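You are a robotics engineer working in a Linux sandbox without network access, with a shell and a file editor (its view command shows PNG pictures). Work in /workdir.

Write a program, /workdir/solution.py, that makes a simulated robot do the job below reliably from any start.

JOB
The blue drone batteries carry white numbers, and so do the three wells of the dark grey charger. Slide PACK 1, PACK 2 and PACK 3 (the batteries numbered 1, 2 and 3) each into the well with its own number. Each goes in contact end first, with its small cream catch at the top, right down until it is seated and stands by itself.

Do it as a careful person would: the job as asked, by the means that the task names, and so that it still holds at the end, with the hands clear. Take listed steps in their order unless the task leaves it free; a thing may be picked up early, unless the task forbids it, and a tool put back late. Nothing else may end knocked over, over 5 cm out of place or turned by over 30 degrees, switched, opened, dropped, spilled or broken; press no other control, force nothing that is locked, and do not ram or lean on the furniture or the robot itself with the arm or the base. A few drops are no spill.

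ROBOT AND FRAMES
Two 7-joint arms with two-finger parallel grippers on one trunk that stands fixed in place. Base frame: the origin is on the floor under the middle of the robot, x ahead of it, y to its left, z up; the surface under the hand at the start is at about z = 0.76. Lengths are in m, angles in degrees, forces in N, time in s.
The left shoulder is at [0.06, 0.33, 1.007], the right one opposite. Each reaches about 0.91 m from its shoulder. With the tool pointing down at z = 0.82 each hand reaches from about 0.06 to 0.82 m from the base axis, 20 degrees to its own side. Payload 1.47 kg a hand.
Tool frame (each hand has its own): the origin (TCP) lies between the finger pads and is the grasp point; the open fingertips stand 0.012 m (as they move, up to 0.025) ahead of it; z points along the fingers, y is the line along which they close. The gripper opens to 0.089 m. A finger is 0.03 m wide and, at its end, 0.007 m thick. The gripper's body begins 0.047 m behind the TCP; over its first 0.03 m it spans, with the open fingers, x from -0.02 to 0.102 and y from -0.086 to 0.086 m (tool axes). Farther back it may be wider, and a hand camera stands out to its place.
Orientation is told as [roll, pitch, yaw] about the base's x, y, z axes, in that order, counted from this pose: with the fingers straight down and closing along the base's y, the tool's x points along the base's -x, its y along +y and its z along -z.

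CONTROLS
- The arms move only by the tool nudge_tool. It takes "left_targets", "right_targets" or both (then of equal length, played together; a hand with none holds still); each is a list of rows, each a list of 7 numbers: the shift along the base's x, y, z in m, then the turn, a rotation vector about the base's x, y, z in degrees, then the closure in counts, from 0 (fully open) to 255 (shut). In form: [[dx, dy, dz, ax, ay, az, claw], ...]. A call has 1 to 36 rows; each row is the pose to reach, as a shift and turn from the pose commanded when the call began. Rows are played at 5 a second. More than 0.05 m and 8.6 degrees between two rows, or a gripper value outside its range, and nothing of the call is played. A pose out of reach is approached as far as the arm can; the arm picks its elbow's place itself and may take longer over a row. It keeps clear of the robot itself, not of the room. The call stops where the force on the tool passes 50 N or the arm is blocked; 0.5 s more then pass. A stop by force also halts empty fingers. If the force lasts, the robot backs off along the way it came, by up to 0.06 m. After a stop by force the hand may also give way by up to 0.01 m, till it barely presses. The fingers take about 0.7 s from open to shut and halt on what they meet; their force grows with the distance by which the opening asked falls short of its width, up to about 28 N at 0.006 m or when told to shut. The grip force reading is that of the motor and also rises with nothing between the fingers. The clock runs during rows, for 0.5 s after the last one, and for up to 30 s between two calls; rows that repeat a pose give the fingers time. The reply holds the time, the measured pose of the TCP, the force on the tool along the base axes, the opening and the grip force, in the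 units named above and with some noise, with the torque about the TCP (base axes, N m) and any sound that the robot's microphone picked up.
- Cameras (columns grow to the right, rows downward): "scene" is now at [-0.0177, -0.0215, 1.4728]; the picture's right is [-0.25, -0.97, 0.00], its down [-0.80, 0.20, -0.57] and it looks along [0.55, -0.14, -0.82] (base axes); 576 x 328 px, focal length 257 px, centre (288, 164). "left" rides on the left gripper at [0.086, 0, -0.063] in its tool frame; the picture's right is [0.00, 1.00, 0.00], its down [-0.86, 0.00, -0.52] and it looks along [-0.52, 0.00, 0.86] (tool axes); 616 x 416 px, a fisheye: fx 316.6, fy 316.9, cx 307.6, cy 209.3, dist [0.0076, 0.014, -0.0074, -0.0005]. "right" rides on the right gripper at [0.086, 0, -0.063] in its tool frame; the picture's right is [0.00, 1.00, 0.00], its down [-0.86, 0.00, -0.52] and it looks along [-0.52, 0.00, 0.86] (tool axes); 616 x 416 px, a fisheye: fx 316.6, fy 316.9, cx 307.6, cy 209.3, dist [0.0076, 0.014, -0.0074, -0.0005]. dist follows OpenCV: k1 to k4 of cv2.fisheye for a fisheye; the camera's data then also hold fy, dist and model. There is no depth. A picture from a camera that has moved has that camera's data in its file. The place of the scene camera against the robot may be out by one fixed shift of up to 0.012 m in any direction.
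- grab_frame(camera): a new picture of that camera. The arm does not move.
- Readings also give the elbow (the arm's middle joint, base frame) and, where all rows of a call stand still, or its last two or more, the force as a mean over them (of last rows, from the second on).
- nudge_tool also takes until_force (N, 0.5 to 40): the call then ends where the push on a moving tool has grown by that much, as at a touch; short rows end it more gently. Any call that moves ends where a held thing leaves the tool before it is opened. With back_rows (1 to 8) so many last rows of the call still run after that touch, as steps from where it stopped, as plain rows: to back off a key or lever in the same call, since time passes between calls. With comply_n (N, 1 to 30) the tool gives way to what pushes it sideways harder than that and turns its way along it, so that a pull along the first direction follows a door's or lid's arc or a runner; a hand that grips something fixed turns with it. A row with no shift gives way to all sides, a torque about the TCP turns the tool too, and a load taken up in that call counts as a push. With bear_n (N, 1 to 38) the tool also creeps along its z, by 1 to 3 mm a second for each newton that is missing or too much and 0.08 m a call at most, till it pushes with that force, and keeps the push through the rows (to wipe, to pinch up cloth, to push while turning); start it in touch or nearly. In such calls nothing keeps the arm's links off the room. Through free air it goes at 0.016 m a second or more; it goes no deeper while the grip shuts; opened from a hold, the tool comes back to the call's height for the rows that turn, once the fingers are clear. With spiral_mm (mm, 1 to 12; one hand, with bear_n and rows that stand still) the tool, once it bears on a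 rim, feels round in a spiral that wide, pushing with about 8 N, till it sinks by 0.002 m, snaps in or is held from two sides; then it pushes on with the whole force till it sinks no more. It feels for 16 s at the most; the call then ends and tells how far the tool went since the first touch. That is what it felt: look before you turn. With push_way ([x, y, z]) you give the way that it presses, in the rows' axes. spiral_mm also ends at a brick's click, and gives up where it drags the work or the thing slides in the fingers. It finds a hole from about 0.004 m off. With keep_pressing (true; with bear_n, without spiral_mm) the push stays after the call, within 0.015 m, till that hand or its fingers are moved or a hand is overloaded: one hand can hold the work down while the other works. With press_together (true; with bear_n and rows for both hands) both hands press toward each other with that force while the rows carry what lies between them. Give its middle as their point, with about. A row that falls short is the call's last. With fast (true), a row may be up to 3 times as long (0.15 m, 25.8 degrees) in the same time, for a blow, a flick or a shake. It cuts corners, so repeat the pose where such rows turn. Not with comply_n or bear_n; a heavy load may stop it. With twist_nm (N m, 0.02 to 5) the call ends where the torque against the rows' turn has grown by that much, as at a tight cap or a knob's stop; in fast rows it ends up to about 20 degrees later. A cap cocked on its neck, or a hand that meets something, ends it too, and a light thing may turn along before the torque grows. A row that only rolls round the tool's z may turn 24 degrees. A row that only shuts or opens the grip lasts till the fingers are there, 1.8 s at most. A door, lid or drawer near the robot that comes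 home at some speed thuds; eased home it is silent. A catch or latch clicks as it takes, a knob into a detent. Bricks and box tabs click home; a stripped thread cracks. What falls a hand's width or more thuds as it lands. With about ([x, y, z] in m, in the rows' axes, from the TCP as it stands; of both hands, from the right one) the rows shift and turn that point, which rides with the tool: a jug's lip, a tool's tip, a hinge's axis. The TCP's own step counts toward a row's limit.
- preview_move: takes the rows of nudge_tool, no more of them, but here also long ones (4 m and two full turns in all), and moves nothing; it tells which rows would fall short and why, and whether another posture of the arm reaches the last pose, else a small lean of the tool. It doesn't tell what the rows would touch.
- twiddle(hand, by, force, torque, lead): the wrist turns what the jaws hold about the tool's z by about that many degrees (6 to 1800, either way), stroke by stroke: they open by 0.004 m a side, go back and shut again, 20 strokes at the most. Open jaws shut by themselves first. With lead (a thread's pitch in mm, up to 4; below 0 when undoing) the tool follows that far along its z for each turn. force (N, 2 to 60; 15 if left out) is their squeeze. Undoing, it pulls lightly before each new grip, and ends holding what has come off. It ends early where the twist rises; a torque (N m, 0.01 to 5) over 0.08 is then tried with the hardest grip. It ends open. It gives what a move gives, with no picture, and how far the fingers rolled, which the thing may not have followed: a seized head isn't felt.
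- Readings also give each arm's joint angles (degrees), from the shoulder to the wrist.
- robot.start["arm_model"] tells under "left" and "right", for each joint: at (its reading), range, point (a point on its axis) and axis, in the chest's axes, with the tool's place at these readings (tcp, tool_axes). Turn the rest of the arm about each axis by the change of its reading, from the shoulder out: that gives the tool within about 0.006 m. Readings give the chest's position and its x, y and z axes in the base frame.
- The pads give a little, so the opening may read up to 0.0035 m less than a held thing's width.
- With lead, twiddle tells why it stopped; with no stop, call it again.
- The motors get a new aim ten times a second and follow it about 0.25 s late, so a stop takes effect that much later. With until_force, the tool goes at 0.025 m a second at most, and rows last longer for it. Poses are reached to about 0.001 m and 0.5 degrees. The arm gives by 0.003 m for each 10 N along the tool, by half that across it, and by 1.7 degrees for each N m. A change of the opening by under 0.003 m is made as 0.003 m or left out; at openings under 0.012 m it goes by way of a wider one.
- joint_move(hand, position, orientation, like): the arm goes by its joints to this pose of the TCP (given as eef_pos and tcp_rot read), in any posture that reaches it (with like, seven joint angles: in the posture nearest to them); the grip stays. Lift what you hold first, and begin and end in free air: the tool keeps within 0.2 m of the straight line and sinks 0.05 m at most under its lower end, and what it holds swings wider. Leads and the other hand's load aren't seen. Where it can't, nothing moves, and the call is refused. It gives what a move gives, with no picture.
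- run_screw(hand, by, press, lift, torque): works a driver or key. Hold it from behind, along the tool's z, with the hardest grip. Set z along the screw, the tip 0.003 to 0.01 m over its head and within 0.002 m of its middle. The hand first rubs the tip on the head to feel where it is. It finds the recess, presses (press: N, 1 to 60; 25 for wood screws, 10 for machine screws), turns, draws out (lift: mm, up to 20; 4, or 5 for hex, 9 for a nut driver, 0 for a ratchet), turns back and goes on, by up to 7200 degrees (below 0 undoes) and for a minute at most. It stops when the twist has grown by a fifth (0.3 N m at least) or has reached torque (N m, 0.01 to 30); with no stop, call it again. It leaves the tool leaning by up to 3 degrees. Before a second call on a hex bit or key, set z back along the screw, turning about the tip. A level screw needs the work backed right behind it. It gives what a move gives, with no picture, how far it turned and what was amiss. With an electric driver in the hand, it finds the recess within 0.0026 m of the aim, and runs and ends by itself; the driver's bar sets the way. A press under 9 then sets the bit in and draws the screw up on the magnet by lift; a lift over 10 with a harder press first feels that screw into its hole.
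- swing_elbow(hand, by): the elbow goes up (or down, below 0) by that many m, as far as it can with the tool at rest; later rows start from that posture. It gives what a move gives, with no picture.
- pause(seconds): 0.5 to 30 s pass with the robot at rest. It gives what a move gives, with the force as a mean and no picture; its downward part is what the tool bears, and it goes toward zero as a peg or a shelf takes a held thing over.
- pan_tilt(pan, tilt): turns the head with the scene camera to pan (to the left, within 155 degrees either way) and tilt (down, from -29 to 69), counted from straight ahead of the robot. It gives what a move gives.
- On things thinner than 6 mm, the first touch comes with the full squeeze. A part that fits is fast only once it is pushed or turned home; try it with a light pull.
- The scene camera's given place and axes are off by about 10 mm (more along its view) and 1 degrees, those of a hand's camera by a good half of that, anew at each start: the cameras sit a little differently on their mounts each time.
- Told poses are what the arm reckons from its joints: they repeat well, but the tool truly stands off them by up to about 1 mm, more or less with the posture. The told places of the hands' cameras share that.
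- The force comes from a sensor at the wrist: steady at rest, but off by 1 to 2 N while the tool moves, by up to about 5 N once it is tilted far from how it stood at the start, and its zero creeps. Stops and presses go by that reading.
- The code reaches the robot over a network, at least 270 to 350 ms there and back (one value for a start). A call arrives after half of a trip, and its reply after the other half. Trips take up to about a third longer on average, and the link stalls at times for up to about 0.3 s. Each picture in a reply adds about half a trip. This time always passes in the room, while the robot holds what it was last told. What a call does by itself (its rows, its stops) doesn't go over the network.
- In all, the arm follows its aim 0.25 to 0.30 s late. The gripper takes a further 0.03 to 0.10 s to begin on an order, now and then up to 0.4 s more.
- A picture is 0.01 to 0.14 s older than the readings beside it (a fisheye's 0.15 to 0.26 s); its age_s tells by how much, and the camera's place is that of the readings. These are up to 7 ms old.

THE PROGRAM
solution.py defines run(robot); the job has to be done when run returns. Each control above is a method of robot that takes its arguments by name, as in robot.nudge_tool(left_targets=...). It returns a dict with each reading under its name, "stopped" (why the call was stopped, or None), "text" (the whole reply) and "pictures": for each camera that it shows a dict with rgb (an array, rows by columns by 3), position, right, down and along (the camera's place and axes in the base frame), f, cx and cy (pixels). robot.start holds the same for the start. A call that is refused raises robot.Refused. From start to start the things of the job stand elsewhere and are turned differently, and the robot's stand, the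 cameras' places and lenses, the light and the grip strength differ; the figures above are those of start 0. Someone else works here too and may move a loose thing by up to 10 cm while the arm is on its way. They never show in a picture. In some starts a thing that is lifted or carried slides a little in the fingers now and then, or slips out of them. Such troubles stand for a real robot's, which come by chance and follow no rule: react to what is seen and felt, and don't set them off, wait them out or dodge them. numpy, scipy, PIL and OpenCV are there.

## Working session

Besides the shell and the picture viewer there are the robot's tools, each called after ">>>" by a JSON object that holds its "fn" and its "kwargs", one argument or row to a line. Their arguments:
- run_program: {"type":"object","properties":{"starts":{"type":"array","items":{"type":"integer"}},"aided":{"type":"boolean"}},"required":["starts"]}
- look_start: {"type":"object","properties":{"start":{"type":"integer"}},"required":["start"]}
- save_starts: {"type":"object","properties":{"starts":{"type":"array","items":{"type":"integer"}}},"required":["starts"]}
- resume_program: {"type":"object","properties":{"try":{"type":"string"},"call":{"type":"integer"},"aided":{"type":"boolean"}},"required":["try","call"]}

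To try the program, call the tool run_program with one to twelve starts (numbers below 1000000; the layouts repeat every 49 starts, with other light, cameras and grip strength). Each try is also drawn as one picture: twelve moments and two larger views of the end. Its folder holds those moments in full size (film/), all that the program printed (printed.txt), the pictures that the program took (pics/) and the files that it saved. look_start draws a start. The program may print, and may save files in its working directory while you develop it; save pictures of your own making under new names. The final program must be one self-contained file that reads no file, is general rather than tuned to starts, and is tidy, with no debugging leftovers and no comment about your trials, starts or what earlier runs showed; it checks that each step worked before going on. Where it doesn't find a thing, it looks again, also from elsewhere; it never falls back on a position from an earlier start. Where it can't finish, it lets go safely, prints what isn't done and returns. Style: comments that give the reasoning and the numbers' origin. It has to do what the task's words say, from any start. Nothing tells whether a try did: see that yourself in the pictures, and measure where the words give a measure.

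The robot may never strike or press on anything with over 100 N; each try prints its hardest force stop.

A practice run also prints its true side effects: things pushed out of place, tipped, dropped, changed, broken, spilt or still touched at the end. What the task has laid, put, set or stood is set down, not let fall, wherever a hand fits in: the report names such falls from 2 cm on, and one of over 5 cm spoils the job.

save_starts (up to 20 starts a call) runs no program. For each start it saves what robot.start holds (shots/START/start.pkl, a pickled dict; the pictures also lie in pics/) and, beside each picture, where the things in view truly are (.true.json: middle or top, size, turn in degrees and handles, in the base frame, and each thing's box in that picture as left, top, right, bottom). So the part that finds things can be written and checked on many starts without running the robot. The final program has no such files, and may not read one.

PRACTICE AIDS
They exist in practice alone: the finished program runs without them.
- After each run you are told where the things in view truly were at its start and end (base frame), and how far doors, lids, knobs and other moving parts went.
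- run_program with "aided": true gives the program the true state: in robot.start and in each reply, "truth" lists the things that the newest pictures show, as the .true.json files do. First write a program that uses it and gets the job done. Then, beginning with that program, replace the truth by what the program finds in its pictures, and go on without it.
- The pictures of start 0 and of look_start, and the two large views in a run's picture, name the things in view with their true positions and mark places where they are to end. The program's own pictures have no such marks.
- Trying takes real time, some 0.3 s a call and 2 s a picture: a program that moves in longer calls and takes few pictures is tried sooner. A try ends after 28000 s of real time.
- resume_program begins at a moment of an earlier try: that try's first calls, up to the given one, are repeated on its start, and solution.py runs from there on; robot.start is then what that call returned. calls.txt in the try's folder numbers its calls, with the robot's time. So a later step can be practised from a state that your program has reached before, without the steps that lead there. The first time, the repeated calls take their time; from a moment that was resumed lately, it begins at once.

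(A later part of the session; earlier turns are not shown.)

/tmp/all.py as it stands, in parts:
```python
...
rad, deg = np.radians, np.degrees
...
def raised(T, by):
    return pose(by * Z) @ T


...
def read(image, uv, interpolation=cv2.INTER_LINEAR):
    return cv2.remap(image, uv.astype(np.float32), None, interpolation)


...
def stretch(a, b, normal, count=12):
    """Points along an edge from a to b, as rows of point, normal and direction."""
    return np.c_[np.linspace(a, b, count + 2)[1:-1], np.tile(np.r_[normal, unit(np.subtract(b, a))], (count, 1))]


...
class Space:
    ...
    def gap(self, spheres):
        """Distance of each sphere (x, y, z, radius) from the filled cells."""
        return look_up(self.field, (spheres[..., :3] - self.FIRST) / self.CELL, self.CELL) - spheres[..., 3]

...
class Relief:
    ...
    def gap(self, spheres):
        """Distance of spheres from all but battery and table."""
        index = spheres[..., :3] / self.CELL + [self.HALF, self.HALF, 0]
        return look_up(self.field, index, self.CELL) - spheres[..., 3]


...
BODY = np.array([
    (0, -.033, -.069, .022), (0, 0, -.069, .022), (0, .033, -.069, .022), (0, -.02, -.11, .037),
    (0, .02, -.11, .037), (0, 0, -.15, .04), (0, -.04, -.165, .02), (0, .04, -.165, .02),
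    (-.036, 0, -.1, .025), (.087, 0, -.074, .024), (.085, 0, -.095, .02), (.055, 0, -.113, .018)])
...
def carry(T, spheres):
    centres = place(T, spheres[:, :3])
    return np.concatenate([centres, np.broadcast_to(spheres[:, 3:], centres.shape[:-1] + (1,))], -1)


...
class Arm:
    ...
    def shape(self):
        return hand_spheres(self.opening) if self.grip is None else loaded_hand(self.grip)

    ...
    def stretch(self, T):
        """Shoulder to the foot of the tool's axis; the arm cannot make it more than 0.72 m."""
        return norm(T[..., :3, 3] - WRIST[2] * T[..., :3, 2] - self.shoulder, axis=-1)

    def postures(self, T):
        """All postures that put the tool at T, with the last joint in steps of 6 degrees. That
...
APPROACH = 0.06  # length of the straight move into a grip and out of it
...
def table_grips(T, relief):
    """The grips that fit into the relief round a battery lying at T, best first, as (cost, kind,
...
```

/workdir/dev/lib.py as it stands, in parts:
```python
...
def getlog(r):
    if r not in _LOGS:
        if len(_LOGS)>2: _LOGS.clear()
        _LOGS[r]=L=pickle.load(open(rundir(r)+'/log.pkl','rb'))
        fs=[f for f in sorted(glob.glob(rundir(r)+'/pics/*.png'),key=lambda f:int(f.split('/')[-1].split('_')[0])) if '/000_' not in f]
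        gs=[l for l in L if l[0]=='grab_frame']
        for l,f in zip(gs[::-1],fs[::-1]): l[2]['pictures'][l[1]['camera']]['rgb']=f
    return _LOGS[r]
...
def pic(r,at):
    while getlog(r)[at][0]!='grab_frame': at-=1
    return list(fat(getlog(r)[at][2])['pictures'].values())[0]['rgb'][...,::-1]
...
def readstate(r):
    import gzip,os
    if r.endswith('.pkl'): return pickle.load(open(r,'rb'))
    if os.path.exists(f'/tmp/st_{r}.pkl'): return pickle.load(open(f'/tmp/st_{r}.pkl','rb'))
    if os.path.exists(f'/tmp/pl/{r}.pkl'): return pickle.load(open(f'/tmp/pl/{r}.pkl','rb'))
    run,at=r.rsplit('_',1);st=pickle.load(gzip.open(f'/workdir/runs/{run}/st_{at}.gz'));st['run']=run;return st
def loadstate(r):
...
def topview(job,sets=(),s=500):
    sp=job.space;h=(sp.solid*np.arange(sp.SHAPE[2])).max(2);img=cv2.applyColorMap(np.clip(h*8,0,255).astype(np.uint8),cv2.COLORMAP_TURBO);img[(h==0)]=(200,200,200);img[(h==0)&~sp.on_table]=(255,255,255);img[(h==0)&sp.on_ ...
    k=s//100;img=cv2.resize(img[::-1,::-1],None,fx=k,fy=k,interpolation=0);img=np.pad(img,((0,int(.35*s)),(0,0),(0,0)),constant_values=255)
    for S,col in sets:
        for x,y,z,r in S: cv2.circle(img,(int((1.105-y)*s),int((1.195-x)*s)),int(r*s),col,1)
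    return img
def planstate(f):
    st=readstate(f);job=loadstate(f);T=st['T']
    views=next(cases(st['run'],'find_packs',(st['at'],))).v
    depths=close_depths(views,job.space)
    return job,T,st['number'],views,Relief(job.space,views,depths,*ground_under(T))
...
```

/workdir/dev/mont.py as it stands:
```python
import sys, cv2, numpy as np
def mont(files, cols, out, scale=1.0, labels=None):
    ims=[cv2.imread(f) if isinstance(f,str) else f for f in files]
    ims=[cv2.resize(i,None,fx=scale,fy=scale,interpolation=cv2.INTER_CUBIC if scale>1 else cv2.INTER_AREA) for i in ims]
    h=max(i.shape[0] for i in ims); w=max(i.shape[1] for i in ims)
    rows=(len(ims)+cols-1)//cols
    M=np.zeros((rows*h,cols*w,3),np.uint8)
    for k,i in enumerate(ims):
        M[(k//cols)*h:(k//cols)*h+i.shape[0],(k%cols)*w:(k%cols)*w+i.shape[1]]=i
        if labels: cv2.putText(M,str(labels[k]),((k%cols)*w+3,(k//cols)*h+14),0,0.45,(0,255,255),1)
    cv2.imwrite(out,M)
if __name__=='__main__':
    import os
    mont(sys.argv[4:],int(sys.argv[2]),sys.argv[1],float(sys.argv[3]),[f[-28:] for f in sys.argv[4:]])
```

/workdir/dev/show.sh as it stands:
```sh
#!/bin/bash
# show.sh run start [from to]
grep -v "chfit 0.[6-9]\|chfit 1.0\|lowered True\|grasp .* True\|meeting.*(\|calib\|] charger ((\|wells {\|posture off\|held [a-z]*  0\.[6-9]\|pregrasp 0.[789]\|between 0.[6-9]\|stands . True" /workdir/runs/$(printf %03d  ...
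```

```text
truly, parts that move: plain right-hand rear propeller turns from 0 (shut) to 360 (open) degrees: 0 at the start, 0 to 0 on the way, 0 at the end; plain right-hand rear propeller turns from 0 (shut) to 360 (open) degrees: 0 at the start, 0 to 0 on the way, 0 at the end; dotted left-hand rear propeller turns from 0 (shut) to 360 (open) degrees: -0 at the start, -0 to -0 on the way, -0 at the end; dotted left-hand rear propeller turns from 0 (shut) to 360 (open) degrees: -0 at the start, -0 to -0 on the way, -0 at the end; rear right drone motor turns from 0 (shut) to 360 (open) degrees: 0 at the start, 0 to 0 on the way, 0 at the end; rear right drone arm turns from 0 (shut) to 52 (open) degrees: 52 at the start, 52 to 52 on the way, 52 at the end; drone battery flap turns from 0 (shut) to 115 (open) degrees: -0 at the start, -0 to -0 on the way, -0 at the end; rear left drone arm turns from 0 (shut) to 52 (open) degrees: 52 at the start, 52 to 52 on the way, 52 at the end
battery 1: the fingers did not get round battery 1
all three batteries are seated

start 44: the program ran to its end; ended at 354 s after 207 calls; force stops 0; side effects: none; picture: runs/017_start44/film.png
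truly, at the start (base frame, m): drone battery middle [0.824, -0.207, 0.769], turned 82.0 degrees; right charger well top [0.54, 0.072, 0.77], turned 90.0 degrees; drone battery middle [0.424, -0.506, 0.769], turned 178.0 degrees; middle charger well top [0.54, 0.02, 0.77], turned 90.0 degrees; drone battery middle [0.502, -0.508, 0.769], turned 174.0 degrees; left charger well top [0.54, -0.032, 0.77], turned 90.0 degrees; spray bottle trigger middle [0.446, 0.134, 0.985], turned to -0.0 degrees (shut 0.0, open 20.0); plain right-hand rear propeller middle [0.527, -0.414, 0.802], turned to 0.0 degrees (shut 0.0, open 360.0); plain right-hand rear propeller middle [0.527, -0.414, 0.8], turned to 0.0 degrees (shut 0.0, open 360.0); rear right drone motor middle [0.518, -0.431, 0.794], turned to 0.0 degrees (shut 0.0, open 360.0); rear right drone arm middle [0.541, -0.436, 0.786], turned to 52.0 degrees (shut 0.0, open 52.0); battery catch middle [0.47, -0.505, 0.778], slid to -0.0 (shut 0.0, open 0.002); plain right-hand green-tipped propeller middle [0.443, -0.403, 0.764], turned 43.0 degrees; white plastic sleeve middle [0.416, -0.432, 0.765], turned -135.0 degrees; dotted left-hand green-tipped propeller middle [0.453, -0.4, 0.761], turned -139.0 degrees; front right drone motor middle [0.555, -0.548, 0.808], turned to 0.0 degrees (shut 0.0, open 360.0)
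truly, at the end (base frame, m): drone battery middle [0.824, -0.207, 0.769], turned 82.0 degrees; right charger well top [0.54, 0.072, 0.77], turned 90.0 degrees; drone battery middle [0.539, 0.019, 0.807], turned 28.0 degrees; middle charger well top [0.54, 0.02, 0.77], turned 90.0 degrees; drone battery middle [0.539, -0.032, 0.807], turned 29.0 degrees; left charger well top [0.54, -0.032, 0.77], turned 90.0 degrees; mug middle [0.71, -0.228, 0.807], turned 180.0 degrees; lid middle [0.816, -0.345, 0.866], turned 90.0 degrees; battery catch middle [0.828, -0.175, 0.778], slid to -0.0 (shut 0.0, open 0.002); propeller tub middle [0.816, -0.345, 0.814], turned 90.0 degrees; TEST button middle [0.767, -0.105, 0.782], slid to -0.0 (shut 0.0, open 0.002); battery tester middle [0.73, -0.116, 0.779], turned 82.0 degrees; dotted left-hand rear propeller middle [0.652, -0.374, 0.802], turned to -0.0 degrees (shut 0.0, open 360.0); dotted left-hand rear propeller middle [0.652, -0.375, 0.8], turned to -0.0 degrees (shut 0.0, open 360.0); rear left drone motor middle [0.669, -0.383, 0.794], turned to -0.0 degrees (shut 0.0, open 360.0); rear left drone arm middle [0.653, -0.4, 0.786], turned to 52.0 degrees (shut 0.0, open 52.0)
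truly, parts that move: spray bottle trigger turns from 0 (shut) to 20 (open) degrees: -0 at the start, -0 to -0 on the way, -0 at the end; plain right-hand rear propeller turns from 0 (shut) to 360 (open) degrees: 0 at the start, 0 to 0 on the way, 0 at the end; plain right-hand rear propeller turns from 0 (shut) to 360 (open) degrees: 0 at the start, 0 to 0 on the way, 0 at the end; rear right drone motor turns from 0 (shut) to 360 (open) degrees: 0 at the start, 0 to 0 on the way, 0 at the end; rear right drone arm turns from 0 (shut) to 52 (open) degrees: 52 at the start, 52 to 52 on the way, 52 at the end; battery catch slides from 0 (shut) to 2 (open) mm: -0 at the start, -0 to -0 on the way, -0 at the end; front right drone motor turns from 0 (shut) to 360 (open) degrees: 0 at the start, 0 to 0 on the way, 0 at the end; front right drone arm turns from 0 (shut) to 90 (open) degrees: 90 at the start, 90 to 90 on the way, 90 at the end
battery 3: no hand can get at battery 3
battery 3: no hand can get at battery 3
battery 3: no hand can get at battery 3
battery 3: no hand can get at battery 3
battery 3: no hand can get at battery 3
battery 3: no hand can get at battery 3
battery 3: no hand can get at battery 3
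ABORTED

start 45: the program ran to its end; ended at 423 s after 240 calls; force stops 0; side effects: none; picture: runs/017_start45/film.png
truly, at the start (base frame, m): drone battery middle [0.627, 0.007, 0.769], turned -96.0 degrees; right charger well top [0.49, 0.022, 0.77], turned 90.0 degrees; drone battery middle [0.374, -0.556, 0.769], turned 178.0 degrees; middle charger well top [0.49, -0.03, 0.77], turned 90.0 degrees; drone battery middle [0.625, -0.404, 0.769], turned 77.0 degrees; left charger well top [0.49, -0.082, 0.77], turned 90.0 degrees; spray bottle trigger middle [0.396, 0.084, 0.985], turned to -0.0 degrees (shut 0.0, open 20.0); plain right-hand rear propeller middle [0.477, -0.463, 0.802], turned to 0.0 degrees (shut 0.0, open 360.0); plain right-hand rear propeller middle [0.477, -0.464, 0.8], turned to 0.0 degrees (shut 0.0, open 360.0); rear right drone motor middle [0.468, -0.48, 0.794], turned to 0.0 degrees (shut 0.0, open 360.0); rear right drone arm middle [0.491, -0.486, 0.786], turned to 52.0 degrees (shut 0.0, open 52.0); dotted left-hand green-tipped propeller middle [0.437, -0.415, 0.761], turned 28.0 degrees; plain right-hand green-tipped propeller middle [0.393, -0.453, 0.764], turned 43.0 degrees; dotted left-hand green-tipped propeller middle [0.403, -0.449, 0.761], turned -139.0 degrees; dotted left-hand green-tipped propeller middle [0.425, -0.409, 0.761], turned 36.0 degrees; screw sachet middle [0.465, -0.427, 0.763], turned -88.0 degrees
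truly, at the end (base frame, m): drone battery middle [0.491, 0.022, 0.807], turned 169.0 degrees; right charger well top [0.49, 0.022, 0.77], turned 90.0 degrees; drone battery middle [0.49, -0.031, 0.807], turned 30.0 degrees; middle charger well top [0.49, -0.03, 0.77], turned 90.0 degrees; drone battery middle [0.491, -0.082, 0.807], turned 30.0 degrees; left charger well top [0.49, -0.082, 0.77], turned 90.0 degrees; front right drone motor middle [0.505, -0.598, 0.808], turned to 0.0 degrees (shut 0.0, open 360.0); lens filter middle [0.441, -0.601, 0.782], turned -159.0 degrees; lens filter middle [0.414, -0.611, 0.778], turned -158.0 degrees; lens filter middle [0.387, -0.622, 0.775], turned -159.0 degrees; lens filter middle [0.452, -0.631, 0.783], turned -159.0 degrees; lens filter middle [0.426, -0.642, 0.779], turned -159.0 degrees; lens filter middle [0.4, -0.652, 0.776], turned -159.0 degrees; filter case middle [0.417, -0.627, 0.776], turned -159.0 degrees; front right drone arm middle [0.513, -0.592, 0.795], turned to 90.0 degrees (shut 0.0, open 90.0); plain right-hand rear propeller middle [0.477, -0.463, 0.802], turned to -0.0 degrees (shut 0.0, open 360.0)
truly, parts that move: spray bottle trigger turns from 0 (shut) to 20 (open) degrees: -0 at the start, -0 to -0 on the way, -0 at the end; plain right-hand rear propeller turns from 0 (shut) to 360 (open) degrees: 0 at the start, 0 to 0 on the way, -0 at the end; plain right-hand rear propeller turns from 0 (shut) to 360 (open) degrees: 0 at the start, 0 to 0 on the way, 0 at the end; rear right drone motor turns from 0 (shut) to 360 (open) degrees: 0 at the start, 0 to 0 on the way, -0 at the end; rear right drone arm turns from 0 (shut) to 52 (open) degrees: 52 at the start, 52 to 52 on the way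, 52 at the end; STORE button slides from 0 (shut) to 2 (open) mm: -0 at the start, -0 to -0 on the way, -0 at the end; CHARGE button slides from 0 (shut) to 2 (open) mm: -0 at the start, -0 to -0 on the way, -0 at the end; plain right-hand rear propeller turns from 0 (shut) to 360 (open) degrees: 0 at the start, 0 to 0 on the way, -0 at the end
all three batteries are seated

start 46: the program ran to its end; ended at 349 s after 205 calls; force stops 0; side effects: none; picture: runs/017_start46/film.png
truly, at the start (base frame, m): drone battery middle [0.658, 0.035, 0.769], turned -88.0 degrees; right charger well top [0.54, 0.072, 0.77], turned 90.0 degrees; drone battery middle [0.424, -0.506, 0.769], turned 178.0 degrees; middle charger well top [0.54, 0.02, 0.77], turned 90.0 degrees; drone battery middle [0.696, -0.658, 0.769], turned -132.0 degrees; left charger well top [0.54, -0.032, 0.77], turned 90.0 degrees; spray bottle trigger middle [0.446, 0.134, 0.985], turned to -0.0 degrees (shut 0.0, open 20.0); plain right-hand rear propeller middle [0.527, -0.413, 0.802], turned to 0.0 degrees (shut 0.0, open 360.0); plain right-hand rear propeller middle [0.527, -0.414, 0.8], turned to 0.0 degrees (shut 0.0, open 360.0); rear right drone motor middle [0.518, -0.43, 0.794], turned to 0.0 degrees (shut 0.0, open 360.0); rear right drone arm middle [0.541, -0.436, 0.786], turned to 52.0 degrees (shut 0.0, open 52.0); battery catch middle [0.392, -0.505, 0.778], slid to -0.0 (shut 0.0, open 0.002); front right drone motor middle [0.555, -0.548, 0.808], turned to 0.0 degrees (shut 0.0, open 360.0); white plastic sleeve middle [0.416, -0.432, 0.765], turned -135.0 degrees; plain right-hand green-tipped propeller middle [0.443, -0.403, 0.764], turned 43.0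 degrees; plain right-hand green-tipped propeller middle [0.427, -0.412, 0.762], turned 54.0 degrees
truly, at the end (base frame, m): drone battery middle [0.54, 0.071, 0.807], turned 170.0 degrees; right charger well top [0.54, 0.072, 0.77], turned 90.0 degrees; drone battery middle [0.54, 0.021, 0.807], turned 31.0 degrees; middle charger well top [0.54, 0.02, 0.77], turned 90.0 degrees; drone battery middle [0.54, -0.033, 0.807], turned 30.0 degrees; left charger well top [0.54, -0.032, 0.77], turned 90.0 degrees; lens filter middle [0.437, -0.571, 0.775], turned -159.0 degrees; lens filter middle [0.45, -0.601, 0.776], turned -159.0 degrees; lens filter middle [0.464, -0.56, 0.778], turned -158.0 degrees; lens filter middle [0.476, -0.591, 0.779], turned -159.0 degrees; lens filter middle [0.491, -0.55, 0.782], turned -159.0 degrees; filter case middle [0.467, -0.576, 0.776], turned -159.0 degrees; lens filter middle [0.502, -0.58, 0.783], turned -159.0 degrees; front right drone motor middle [0.555, -0.548, 0.808], turned to 0.0 degrees (shut 0.0, open 360.0); white paper slip middle [0.421, -0.577, 0.762], its own corners [[0.431, -0.613, 0.761], [0.428, -0.54, 0.763], [0.41, -0.54, 0.763], [0.414, -0.614, 0.761]], 100% lying open; filter case lid middle [0.437, -0.581, 0.764], turned -92.0 degrees
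truly, parts that move: spray bottle trigger turns from 0 (shut) to 20 (open) degrees: -0 at the start, -0 to -0 on the way, -0 at the end; plain right-hand rear propeller turns from 0 (shut) to 360 (open) degrees: 0 at the start, 0 to 0 on the way, 0 at the end; plain right-hand rear propeller turns from 0 (shut) to 360 (open) degrees: 0 at the start, 0 to 0 on the way, 0 at the end; rear right drone motor turns from 0 (shut) to 360 (open) degrees: 0 at the start, 0 to 0 on the way, 0 at the end; rear right drone arm turns from 0 (shut) to 52 (open) degrees: 52 at the start, 52 to 52 on the way, 52 at the end; battery catch slides from 0 (shut) to 2 (open) mm: -0 at the start, -0 to -0 on the way, -0 at the end; front right drone motor turns from 0 (shut) to 360 (open) degrees: 0 at the start, 0 to 0 on the way, 0 at the end; front right drone arm turns from 0 (shut) to 90 (open) degrees: 90 at the start, 90 to 90 on the way, 90 at the end
all three batteries are seated

start 47: the program ran to its end; ended at 335 s after 193 calls; force stops 0; side effects: none; picture: runs/017_start47/film.png
truly, at the start (base frame, m): drone battery middle [0.751, -0.047, 0.769], turned -82.0 degrees; right charger well top [0.39, 0.022, 0.77], turned 90.0 degrees; drone battery middle [0.274, -0.556, 0.769], turned 178.0 degrees; middle charger well top [0.39, -0.03, 0.77], turned 90.0 degrees; drone battery middle [0.566, -0.612, 0.769], turned 119.0 degrees; left charger well top [0.39, -0.082, 0.77], turned 90.0 degrees; front right drone motor middle [0.405, -0.598, 0.808], turned to 0.0 degrees (shut 0.0, open 360.0); plain right-hand rear propeller middle [0.377, -0.464, 0.802], turned to 0.0 degrees (shut 0.0, open 360.0); plain right-hand rear propeller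 middle [0.377, -0.464, 0.8], turned to 0.0 degrees (shut 0.0, open 360.0); drone power button middle [0.473, -0.551, 0.804], slid to -0.0 (shut 0.0, open 0.002); rear right drone motor middle [0.368, -0.481, 0.794], turned to 0.0 degrees (shut 0.0, open 360.0); front right drone arm middle [0.413, -0.593, 0.795], turned to 90.0 degrees (shut 0.0, open 90.0); rear right drone arm middle [0.391, -0.486, 0.786], turned to 52.0 degrees (shut 0.0, open 52.0); pen middle [0.324, 0.245, 0.835], turned -151.0 degrees; pen middle [0.301, 0.258, 0.835], turned -89.0 degrees; green drone middle [0.466, -0.529, 0.782], turned -72.0 degrees
truly, at the end (base frame, m): drone battery middle [0.39, 0.022, 0.807], turned 170.0 degrees; right charger well top [0.39, 0.022, 0.77], turned 90.0 degrees; drone battery middle [0.39, -0.031, 0.807], turned 29.0 degrees; middle charger well top [0.39, -0.03, 0.77], turned 90.0 degrees; drone battery middle [0.391, -0.083, 0.807], turned 28.0 degrees; left charger well top [0.39, -0.082, 0.77], turned 90.0 degrees; front right drone motor middle [0.405, -0.598, 0.808], turned to 0.0 degrees (shut 0.0, open 360.0); front right drone arm middle [0.413, -0.593, 0.795], turned to 90.0 degrees (shut 0.0, open 90.0); lens filter middle [0.34, -0.602, 0.782], turned -159.0 degrees; plain right-hand rear propeller middle [0.377, -0.464, 0.802], turned to 0.0 degrees (shut 0.0, open 360.0); lens filter middle [0.352, -0.632, 0.783], turned -159.0 degrees; plain right-hand rear propeller middle [0.377, -0.464, 0.8], turned to 0.0 degrees (shut 0.0, open 360.0); lens filter middle [0.314, -0.612, 0.778], turned -158.0 degrees; lens filter middle [0.326, -0.643, 0.78], turned -159.0 degrees; rear right drone arm middle [0.391, -0.486, 0.786], turned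 to 52.0 degrees (shut 0.0, open 52.0); green drone middle [0.466, -0.529, 0.782], turned -72.0 degrees
truly, parts that move: front right drone motor turns from 0 (shut) to 360 (open) degrees: 0 at the start, 0 to 0 on the way, 0 at the end; plain right-hand rear propeller turns from 0 (shut) to 360 (open) degrees: 0 at the start, 0 to 0 on the way, 0 at the end; plain right-hand rear propeller turns from 0 (shut) to 360 (open) degrees: 0 at the start, 0 to 0 on the way, 0 at the end; drone power button slides from 0 (shut) to 2 (open) mm: -0 at the start, -0 to -0 on the way, -0 at the end; rear right drone motor turns from 0 (shut) to 360 (open) degrees: 0 at the start, 0 to 0 on the way, 0 at the end; front right drone arm turns from 0 (shut) to 90 (open) degrees: 90 at the start, 90 to 90 on the way, 90 at the end; rear right drone arm turns from 0 (shut) to 52 (open) degrees: 52 at the start, 52 to 52 on the way, 52 at the end; plain right-hand front propeller turns from 0 (shut) to 360 (open) degrees: -0 at the start, -0 to -0 on the way, -0 at the end
all three batteries are seated

start 48: the program ran to its end; ended at 487 s after 278 calls; force stops 0; side effects: none; picture: runs/017_start48/film.png
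truly, at the start (base frame, m): drone battery middle [0.768, -0.181, 0.769], turned 34.0 degrees; right charger well top [0.39, 0.022, 0.77], turned 90.0 degrees; drone battery middle [0.274, -0.556, 0.769], turned 178.0 degrees; middle charger well top [0.39, -0.03, 0.77], turned 90.0 degrees; drone battery middle [0.491, -0.752, 0.769], turned 141.0 degrees; left charger well top [0.39, -0.082, 0.77], turned 90.0 degrees; plain right-hand rear propeller middle [0.377, -0.464, 0.802], turned to 0.0 degrees (shut 0.0, open 360.0); plain right-hand rear propeller middle [0.377, -0.464, 0.8], turned to 0.0 degrees (shut 0.0, open 360.0); rear right drone motor middle [0.368, -0.481, 0.794], turned to 0.0 degrees (shut 0.0, open 360.0); plain right-hand green-tipped propeller middle [0.293, -0.453, 0.764], turned 43.0 degrees; printed propeller packet middle [0.286, -0.395, 0.765], turned -143.0 degrees; plain right-hand purple-tipped propeller middle [0.281, -0.396, 0.763], turned 47.0 degrees; dotted left-hand purple-tipped propeller middle [0.285, -0.405, 0.762], turned -137.0 degrees; dotted left-hand green-tipped propeller middle [0.303, -0.45, 0.761], turned -139.0 degrees; dotted left-hand green-tipped propeller middle [0.325, -0.409, 0.761], turned 36.0 degrees; plain right-hand purple-tipped propeller middle [0.277, -0.39, 0.762], turned 42.0 degrees
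truly, at the end (base frame, m): drone battery middle [0.389, 0.022, 0.807], turned 170.0 degrees; right charger well top [0.39, 0.022, 0.77], turned 90.0 degrees; drone battery middle [0.39, -0.03, 0.807], turned 28.0 degrees; middle charger well top [0.39, -0.03, 0.77], turned 90.0 degrees; drone battery middle [0.39, -0.082, 0.807], turned 30.0 degrees; left charger well top [0.39, -0.082, 0.77], turned 90.0 degrees; front right drone motor middle [0.405, -0.598, 0.808], turned to 0.0 degrees (shut 0.0, open 360.0); front right drone arm middle [0.413, -0.593, 0.795], turned to 90.0 degrees (shut 0.0, open 90.0); lens filter middle [0.341, -0.6, 0.782], turned -158.0 degrees; plain right-hand rear propeller middle [0.377, -0.464, 0.802], turned to 0.0 degrees (shut 0.0, open 360.0); plain right-hand rear propeller middle [0.377, -0.464, 0.8], turned to 0.0 degrees (shut 0.0, open 360.0); lens filter middle [0.314, -0.611, 0.778], turned -158.0 degrees; lens filter middle [0.327, -0.641, 0.779], turned -158.0 degrees; rear right drone arm middle [0.391, -0.486, 0.786], turned to 52.0 degrees (shut 0.0, open 52.0); filter case middle [0.317, -0.627, 0.776], turned -158.0 degrees; green drone middle [0.466, -0.529, 0.782], turned -72.0 degrees
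truly, parts that move: plain right-hand rear propeller turns from 0 (shut) to 360 (open) degrees: 0 at the start, 0 to 0 on the way, 0 at the end; plain right-hand rear propeller turns from 0 (shut) to 360 (open) degrees: 0 at the start, 0 to 0 on the way, 0 at the end; rear right drone motor turns from 0 (shut) to 360 (open) degrees: 0 at the start, 0 to 0 on the way, 0 at the end; rear right drone arm turns from 0 (shut) to 52 (open) degrees: 52 at the start, 52 to 52 on the way, 52 at the end; spray bottle trigger turns from 0 (shut) to 20 (open) degrees: -0 at the start, -0 to -0 on the way, -0 at the end; CHARGE button slides from 0 (shut) to 2 (open) mm: -0 at the start, -0 to -0 on the way, -0 at the end; STORE button slides from 0 (shut) to 2 (open) mm: -0 at the start, -0 to -0 on the way, -0 at the end; TEST button slides from 0 (shut) to 2 (open) mm: -0 at the start, -0 to -0 on the way, -0 at the end
battery 2: the battery left the right hand
battery 2: the battery left the right hand
battery 3: the fingers did not get round battery 3
battery 3: the battery left the right hand
all three batteries are seated
```

```bash
cd /workdir; cat dev/t_plan.py; ls runs/017_start44/*.gz runs/014_start7/*.gz runs/017_start36/*.gz; for s in 36 38 43 ; do echo == $s; grep -B4 SETBACK runs/017_start$s/dev.txt | cut -c1-170 | sed 's/  */ /g'; done; dev/show.sh 17 44 150 | head -12
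```

```text
exec(open('/workdir/dev/lib.py').read())
ims=[]
for n in sys.argv[1:]:
    f=n
    job,T,number,views,relief=planstate(f);t=time.process_time();job.bumps=[]
    G=table_grips(T,relief);t1=time.process_time();tk={a:job.takings(a,number) for a in job.arms};p=job.plan_pick(T,G,number,tk)
    print(n,len(G),relief.way_out,p and f"{p.arm.hand} cost {p.cost:.1f} fin {p.finish:.1f} open {p.opening:.4f} {gs(p.grip)} gap {1e3*relief.gap(carry(inv(ground_under(T)[0])@T@p.grip,hand_spheres(p.opening,True))).min():.1f} area {contact(p.grip,closing_axis(p.grip))}",round(t1-t,1),round(time.process_time()-t1,1))
    ims.append(reliefpic(T,relief,views,p))
mont(ims,4,'v/a.png')
runs/014_start7/st_120.gz
runs/014_start7/st_166.gz
runs/014_start7/st_173.gz
runs/014_start7/st_180.gz
runs/014_start7/st_187.gz
runs/014_start7/st_194.gz
runs/014_start7/st_201.gz
runs/014_start7/st_68.gz
runs/017_start36/st_143.gz
runs/017_start36/st_167.gz
runs/017_start36/st_216.gz
runs/017_start36/st_71.gz
runs/017_start36/st_71s.gz
runs/017_start36/st_78.gz
runs/017_start36/st_90s.gz
runs/017_start36/st_99.gz
runs/017_start44/st_108.gz
runs/017_start44/st_158.gz
runs/017_start44/st_158s.gz
runs/017_start44/st_165.gz
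runs/017_start44/st_165s.gz
runs/017_start44/st_172.gz
runs/017_start44/st_172s.gz
runs/017_start44/st_179.gz
runs/017_start44/st_179s.gz
runs/017_start44/st_186.gz
runs/017_start44/st_186s.gz
runs/017_start44/st_193.gz
runs/017_start44/st_193s.gz
runs/017_start44/st_200.gz
runs/017_start44/st_200s.gz
runs/017_start44/st_207.gz
runs/017_start44/st_207s.gz
runs/017_start44/st_62.gz
== 36
[ 62 95] packs (0.796,0.396,-62.2,up1 s0.95 #3 0.95+0.17) (0.785,0.305,129.2,up1 s0.94 #4 0.96+0.33)
[ 71 112] inspected right [ 0.929 -0.28 ] eye [-0.04 0.02 0.18] 1.8 s
[ 71 112] packs (0.927,-0.286,-140.3,up1 s0.91 #1 0.95+0.20)
[ 71 112] plan 1 None takings {'left': [0.8, 1.2], 'right': [1.7, 1.8]} 0.1 s
[ 71 112] SETBACK no hand can get at battery 1
--
[ 84 135] between 0.86 [12.7 -5.7 23.3]
[ 85 138] grasp right True 0.0388
[ 86 140] rrt right [[0.71, 0.02, 0.95], [0.68, 0.25, 0.85]]
[ 89 149] stop: nudge_tool row 4 (right hand): the held thing left the tool; the commanded [[-0.4, -0.1, -0.2], [1.5, -0.4, -0.8]]
[ 90 150] SETBACK the battery left the right hand
== 38
[ 85 141] posture off left [-23. 4. 27. -2. -21. 6. 13.] [ -80. -30. 146. 99. -23. 29. -103.]
[ 85 141] posture off left [-23. 4. 27. -2. -21. 6. 13.] [ -80. -30. 146. 99. -23. 29. -103.]
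[ 86 141] REFUSED joint_move it found no way there; nothing moved
[ 87 141] REFUSED joint_move it found no way there; nothing moved
[ 88 143] SETBACK the left arm does not get to its place
== 43
[ 61 97] plan 1 right cost 2.8 fin 2.0 open 49 p[-24.8 -0. 20.2] z[-0.13 0. -0.99] x[-0.99 -0. 0.13] gap 5.6 area 244 takings {'left': [0.5, 1.1], 'right': [0.
[ 64 105] pregrasp 0.85 [-1.1 0.5 -0. ] 0.0
[ 64 105] between 0.63 [-25.6 -0. 80.7]
[ 67 111] between 0.03 [-23.9 0.5 20.3]
[ 68 114] SETBACK the fingers did not get round battery 1
[158 274] inspected right [ 0.826 -0.203] eye [ 0.02 -0.01 0.23] 2.2 s
[158 274] packs (0.825,-0.207,82.4,up1 s0.96 #3 0.96+0.17) (0.821,0.010,84.0,up1 s0.87 #4 0.96+0.30)
[158 274] plan 3 None 0.5 s
[158 274] SETBACK no hand can get at battery 3
[165 286] inspected right [ 0.825 -0.207] eye [ 0.02 -0.01 0.23] 1.9 s
[165 286] packs (0.825,-0.207,82.5,up1 s0.95 #3 0.95+0.16) (0.822,0.010,84.0,up1 s0.86 #4 0.96+0.31)
[165 286] plan 3 None 0.5 s
[165 286] SETBACK no hand can get at battery 3
[172 297] inspected right [ 0.825 -0.207] eye [ 0.02 -0.01 0.23] 1.9 s
[172 297] packs (0.825,-0.207,82.5,up1 s0.95 #3 0.96+0.18) (0.821,0.010,83.9,up1 s0.87 #4 0.96+0.30)
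[172 297] plan 3 None 0.6 s
[172 297] SETBACK no hand can get at battery 3
```

```bash
cd /workdir; python dev/t_plan.py 017_start44_158 014_start7_166 017_start36_71 017_start36_78; python - <<'E'
exec(open('/workdir/dev/lib.py').read())
a=cv2.imread('v/a.png');b=pic('017_start44',158);c=pic('014_start7',166)
w=a.shape[1];row=np.hstack([b,c]);row=cv2.resize(row,(w,int(row.shape[0]*w/row.shape[1])))
cv2.imwrite('v/a.png',np.vstack([a,row]))
E
```

```text
017_start44_158 8204 [0. 0. 0.] None 0.7 0.6Traceback (most recent call last):
  File "/workdir/dev/t_plan.py", line 5, in <module>
    job,T,number,views,relief=planstate(f);t=time.process_time();job.bumps=[]
                              ~~~~~~~~~^^^
  File "<string>", line 100, in planstate
KeyError: 'T'
```

View /workdir/v/a.png

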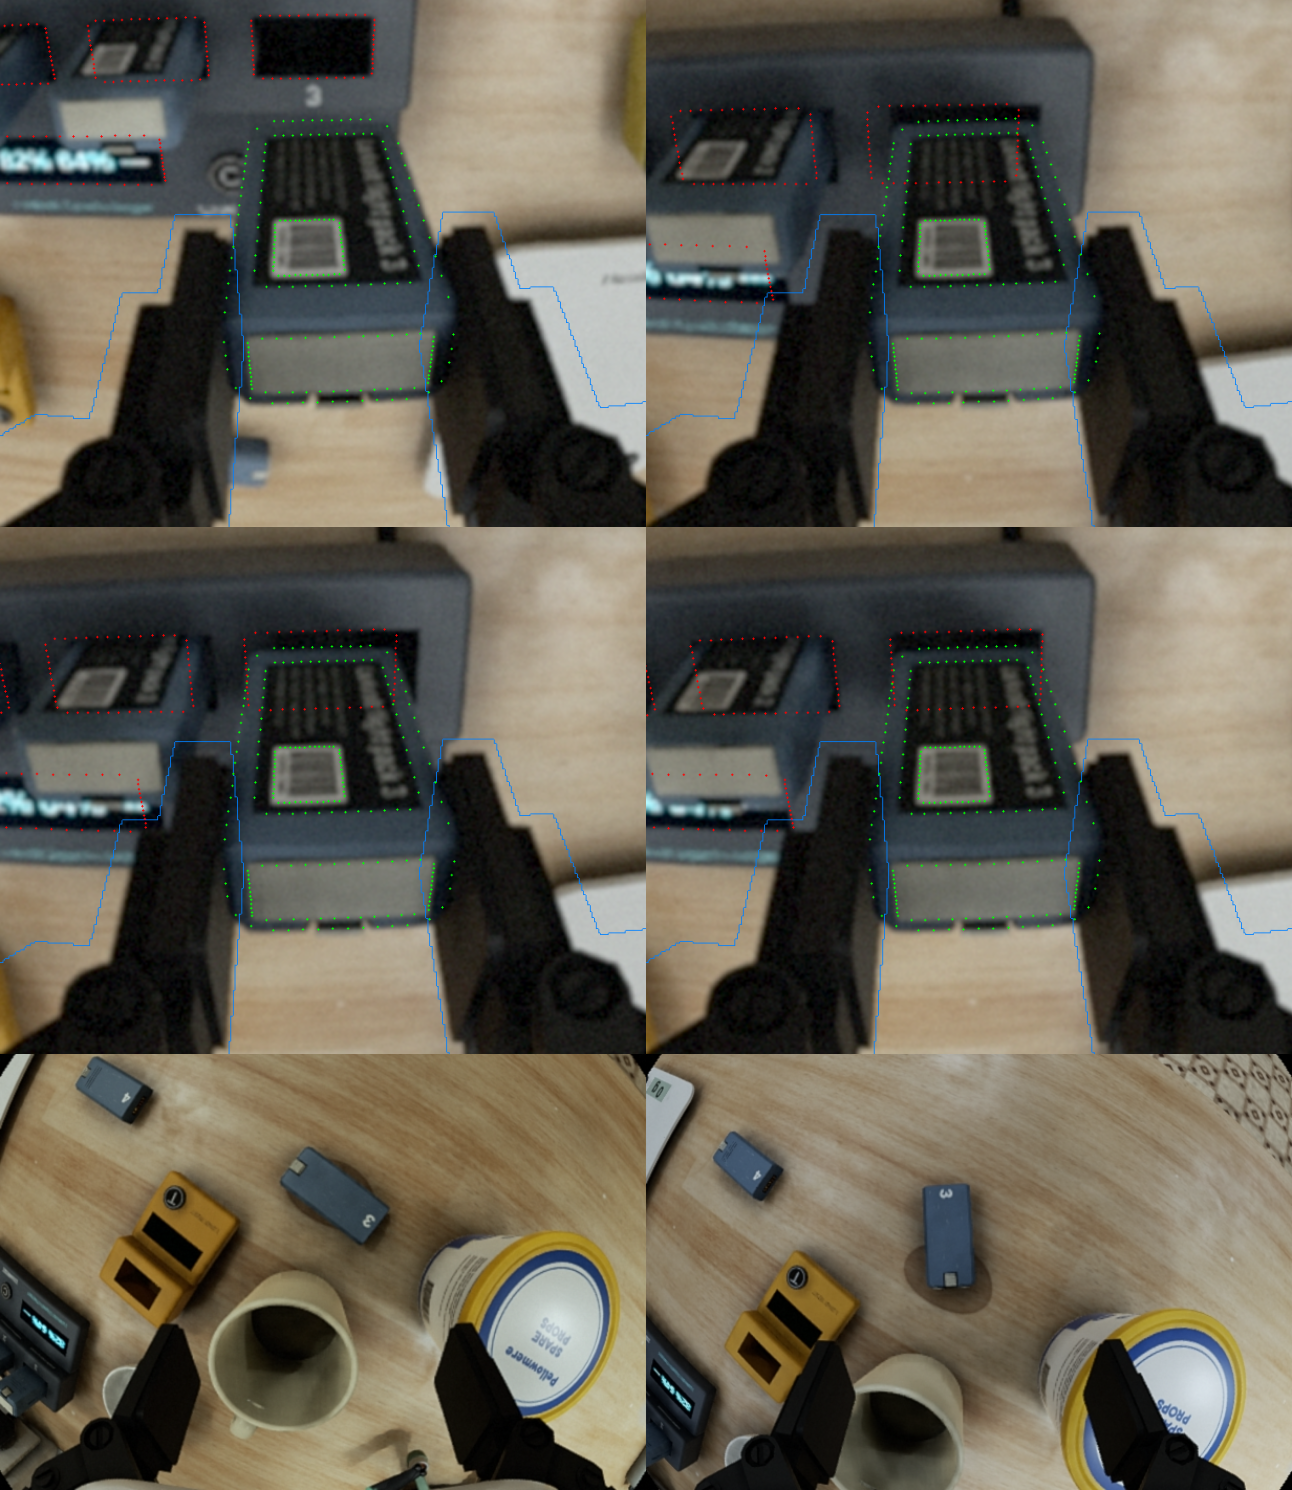

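```bash
cd /workdir; python - <<'E'
exec(open('/workdir/dev/lib.py').read())
for r in ('017_start44','014_start7'):
  L=getlog(r);seen={}
  for n,k,rep in L:
    if isinstance(rep,dict):
      for t in rep.get('truth') or []:
        if any(w in t['name'] for w in ('mug','tub','lid','tester')) and t['name'] not in seen: seen[t['name']]={a:b for a,b in t.items() if a not in('box',)}
  for v in seen.values(): print(str(v)[:260])
st=readstate('014_start7_166');print(st.keys())
job,T,number,views,relief=planstate('017_start44_158')
G=table_grips(T,relief);arm=job.arms[1];rows=[]
for c,kind,g,o in G:
    tool=T@g
    if arm.stretch(tool)<0.725: rows.append((job.space.gap(carry(tool,BODY)).min(),arm.stretch(tool),c,np.round(deg(np.array(kind[1:5]))),kind[0],kind[5],job.space.gap(carry(tool,BODY)).argmin(),len(arm.postures(raised(tool,APPROACH))),len(arm.postures(tool))))
rows.sort(key=lambda r:-r[0]);print(len(rows))
for r in rows[:12]: print(*[np.round(x,3) for x in r])
img=topview(job,[(np.array([[0.71,-0.228,0,0.04],[0.816,-0.345,0,0.06],[*T[:3,3],0.02]]),(0,0,255))],1500)
cv2.imwrite('v/a.png',img[300:1000,1650:2400])
E
```

```text
{'name': 'mug', 'centre': [0.71, -0.228, 0.807], 'size': [0.116, 0.078, 0.095], 'yaw': 180.0, 'tilt': 0, 'foot_top_z': [0.76, 0.855], 'handles': [[0.656, -0.228, 0.815]]}
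{'name': 'battery tester', 'centre': [0.73, -0.116, 0.779], 'size': [0.068, 0.1, 0.038], 'yaw': 82.0, 'tilt': 0, 'foot_top_z': [0.76, 0.798]}
{'name': 'lid', 'centre': [0.816, -0.345, 0.866], 'size': [0.118, 0.118, 0.01], 'yaw': 90.0, 'tilt': 0, 'foot_top_z': [0.861, 0.871]}
{'name': 'propeller tub', 'centre': [0.816, -0.345, 0.814], 'size': [0.11, 0.11, 0.107], 'yaw': 90.0, 'tilt': 0, 'foot_top_z': [0.76, 0.867]}
{'name': 'filter case lid', 'centre': [0.436, -0.582, 0.764], 'size': [0.1, 0.081, 0.009], 'yaw': -92.0, 'tilt': 180, 'foot_top_z': [0.76, 0.769]}
{'name': 'battery tester', 'centre': [0.78, -0.166, 0.779], 'size': [0.068, 0.1, 0.038], 'yaw': 82.0, 'tilt': 0, 'foot_top_z': [0.76, 0.798]}
{'name': 'mug', 'centre': [0.76, -0.278, 0.807], 'size': [0.116, 0.078, 0.095], 'yaw': 180.0, 'tilt': 0, 'foot_top_z': [0.76, 0.855], 'handles': [[0.706, -0.278, 0.815]]}
{'name': 'lid', 'centre': [0.866, -0.395, 0.866], 'size': [0.118, 0.118, 0.01], 'yaw': 90.0, 'tilt': 0, 'foot_top_z': [0.861, 0.871]}
{'name': 'filter case lid', 'centre': [0.486, -0.632, 0.764], 'size': [0.1, 0.081, 0.009], 'yaw': -92.0, 'tilt': 180, 'foot_top_z': [0.76, 0.769]}
{'name': 'propeller tub', 'centre': [0.866, -0.395, 0.814], 'size': [0.11, 0.11, 0.107], 'yaw': 90.0, 'tilt': 0, 'foot_top_z': [0.76, 0.867]}
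dict_keys(['space', 'arms', 'goal', 'charger', 'wells', 'seated', 'packs', 'at', 'why', 'run'])
154
0.006 0.724 12.688 [-15. -10.  -7. 180.] 0 2 0 0 0
0.006 0.724 13.3 [-15. -10.  -7. 180.] 0 2 0 0 0
0.002 0.72 11.326 [-30. -10.  -7. 180.] 0 0 8 1 13
0.002 0.72 11.51 [-30. -10.  -7. 180.] 0 0 8 1 13
0.002 0.72 11.745 [-30. -10.  -7. 180.] 0 0 8 1 13
0.002 0.714 15.008 [-45. -10.  -7. 180.] 0 -1 0 14 16
0.002 0.714 15.408 [-45. -10.  -7. 180.] 0 -1 0 14 16
0.002 0.714 16.208 [-45. -10.  -7. 180.] 0 -1 0 14 16
0.001 0.723 9.127 [-30. -10.  -7. 180.] 0 1 8 0 7
0.001 0.723 9.505 [-30. -10.  -7. 180.] 0 1 8 0 7
0.001 0.723 10.288 [-30. -10.  -7. 180.] 0 1 8 0 7
0.001 0.721 8.962 [-30. -10.  -7. 180.] 0 1 8 0 13
```

View /workdir/v/a.png

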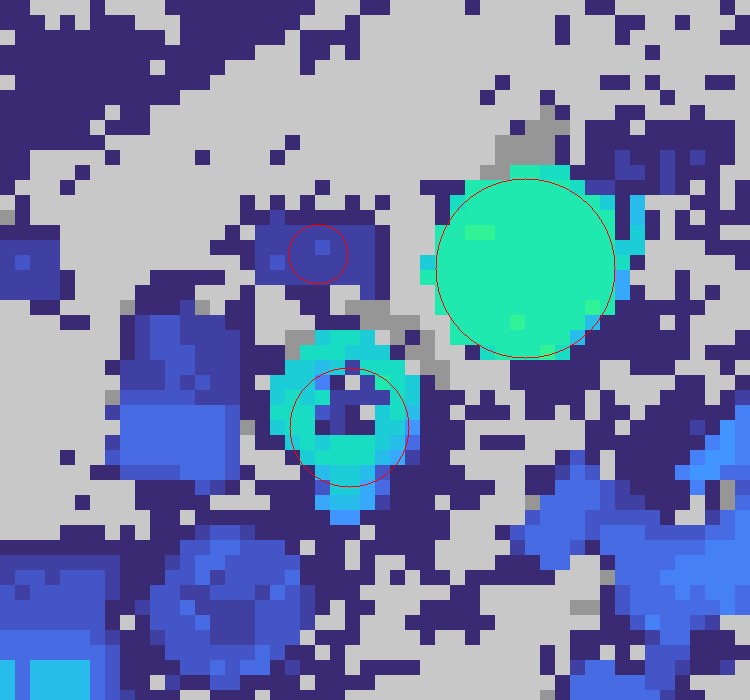

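```bash
cd /workdir; python - <<'E'
exec(open('/workdir/dev/lib.py').read())
for name,mx,my in (('017_start44_158',0.71,-0.228),('017_start44_207',0.71,-0.228),('014_start7_166',0.76,-0.278)):
  job=loadstate(name);sp=job.space
  i0,j0=int(round((mx-0.2)/0.01)),int(round((my+1.1)/0.01))
  print(name,'mug spans x idx -4..4')
  for k in range(12,0,-1):
    print(f'{k:2d}',' | '.join(''.join(('#' if sp.votes[i,j,k]>0 else ('u' if sp.solid[i,j,k] else ('?' if sp.votes[i,j,k]==0 else '.'))) for i in range(i0-6,i0+12)) for j in (j0-2,j0,j0+2,j0+4,j0+6)))
  print('  ',' | '.join(['  <---0--->       ']*5))
E
```

```text
017_start44_158 mug spans x idx -4..4
12 .................. | .................. | .................. | .................. | ..................
11 .........#........ | .................. | .................. | .................. | ..................
10 .........##....... | ....##......#..... | ....u...u..#...... | ......##u......... | ..................
 9 .....###.###...... | ..u###.....##..... | ....##.....##..... | .....######....... | ..................
 8 ....####.u#u...... | .#####.....uu..... | ...###....#u#..... | .....uu##u........ | ..................
 7 .....##..##u...... | .##uu......#...... | .u..##....#....... | .......#u......... | ..................
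 6 ....#.#..##....... | ##u.#......#...... | .#...#.....#...... | ........##........ | ..................
 5 .....u#..##....... | ##u.##............ | .....#..##........ | ........#uu....... | ..................
 4 ..u..u...u#....... | .#u.#............. | .....#..uuu#...... | ........##........ | ..................
 3 ...#u#u..#u#...... | .####......##..... | .#u.##.#uu.#...... | ........##........ | ..................
 2 .#..u#..u##u...... | .#.###..#.u##...## | .#####.#uuu#....## | ......####......## | ................##
 1 ###uu#######...u## | #########.####..## | ########.#u####### | ###.u######....### | #.#..####.#u....##
     <---0--->        |   <---0--->        |   <---0--->        |   <---0--->        |   <---0--->       
017_start44_207 mug spans x idx -4..4
12 .................. | .................. | .................. | .................. | ..................
11 .................. | .................. | .................. | .................. | ..................
10 .....u...u#u...... | .....#.....u#..... | .....#.....##..... | ......##.......... | ..................
 9 .....##u..##...... | ....##.....##..... | ....##.....##..... | .....#####........ | ..................
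 8 ....#.....#u...... | .#####.....uu..... | ...###............ | .....uu##u........ | ..................
 7 ..........#u...... | .##uu......#...... | ....##....#....... | .......#u......... | ..................
 6 ..........#u...... | ##u........#...... | .....#............ | ........##........ | ..................
 5 ..........#....... | ##u.#............. | .........#........ | ........##........ | ..................
 4 ......u..u#....... | .#u.#......#u..... | ....##..uu........ | ........##........ | ..................
 3 ....###..#u....... | .###.......#...... | .#u.##..u..#...... | ........##........ | ..................
 2 ....u##.u##....... | .#..u...#.u##...## | .#####.#uuu#....## | ......####......## | .................#
 1 .##uu#######...... | ##uu.#.##.###...## | ########.#u#....## | ###.u######.....## | #.#..##.........##
     <---0--->        |   <---0--->        |   <---0--->        |   <---0--->        |   <---0--->       
014_start7_166 mug spans x idx -4..4
12 .................. | .................. | .................. | .................. | ..................
11 .................. | .................. | .................. | .................. | ..................
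10 .....##...u#...... | ....#......##..... | ....##.....##..... | .....#####........ | ..................
 9 ......##.u##...... | ..####....###..... | ....##.....##..... | .....######....... | ..................
 8 .....#....###..... | .####u....u#...... | ..#.#u....#u...... | .....###u#........ | ..................
 7 .....##..#uu...... | .#####.....#...... | ..u##.....#u...... | ......#uu......... | ..................
 6 .....##..###...... | ####.uu....u...... | .##..u...###...... | .....###u......... | ..................
 5 .....u..###u...... | #######...uu...... | .#.......#u#...... | ......#.##........ | ..................
 4 ....uu#.u##u...... | .##.##....u#...... | .#...##..#u#...... | .......#.#........ | ..................
 3 ...u####u#uu...... | ..####..uuu#...... | ..u#.##.####...... | .......##u........ | ..................
 2 ....u##uuu##...... | ..#####.u#u#...... | ...#####uuu#.....# | .....#####.......# | ..................
 1 #.#.############.. | ##u####uuu####u#.# | #.#.##########...# | ....#..#u###....## | #...u#..#..#....##
     <---0--->        |   <---0--->        |   <---0--->        |   <---0--->        |   <---0--->       
```

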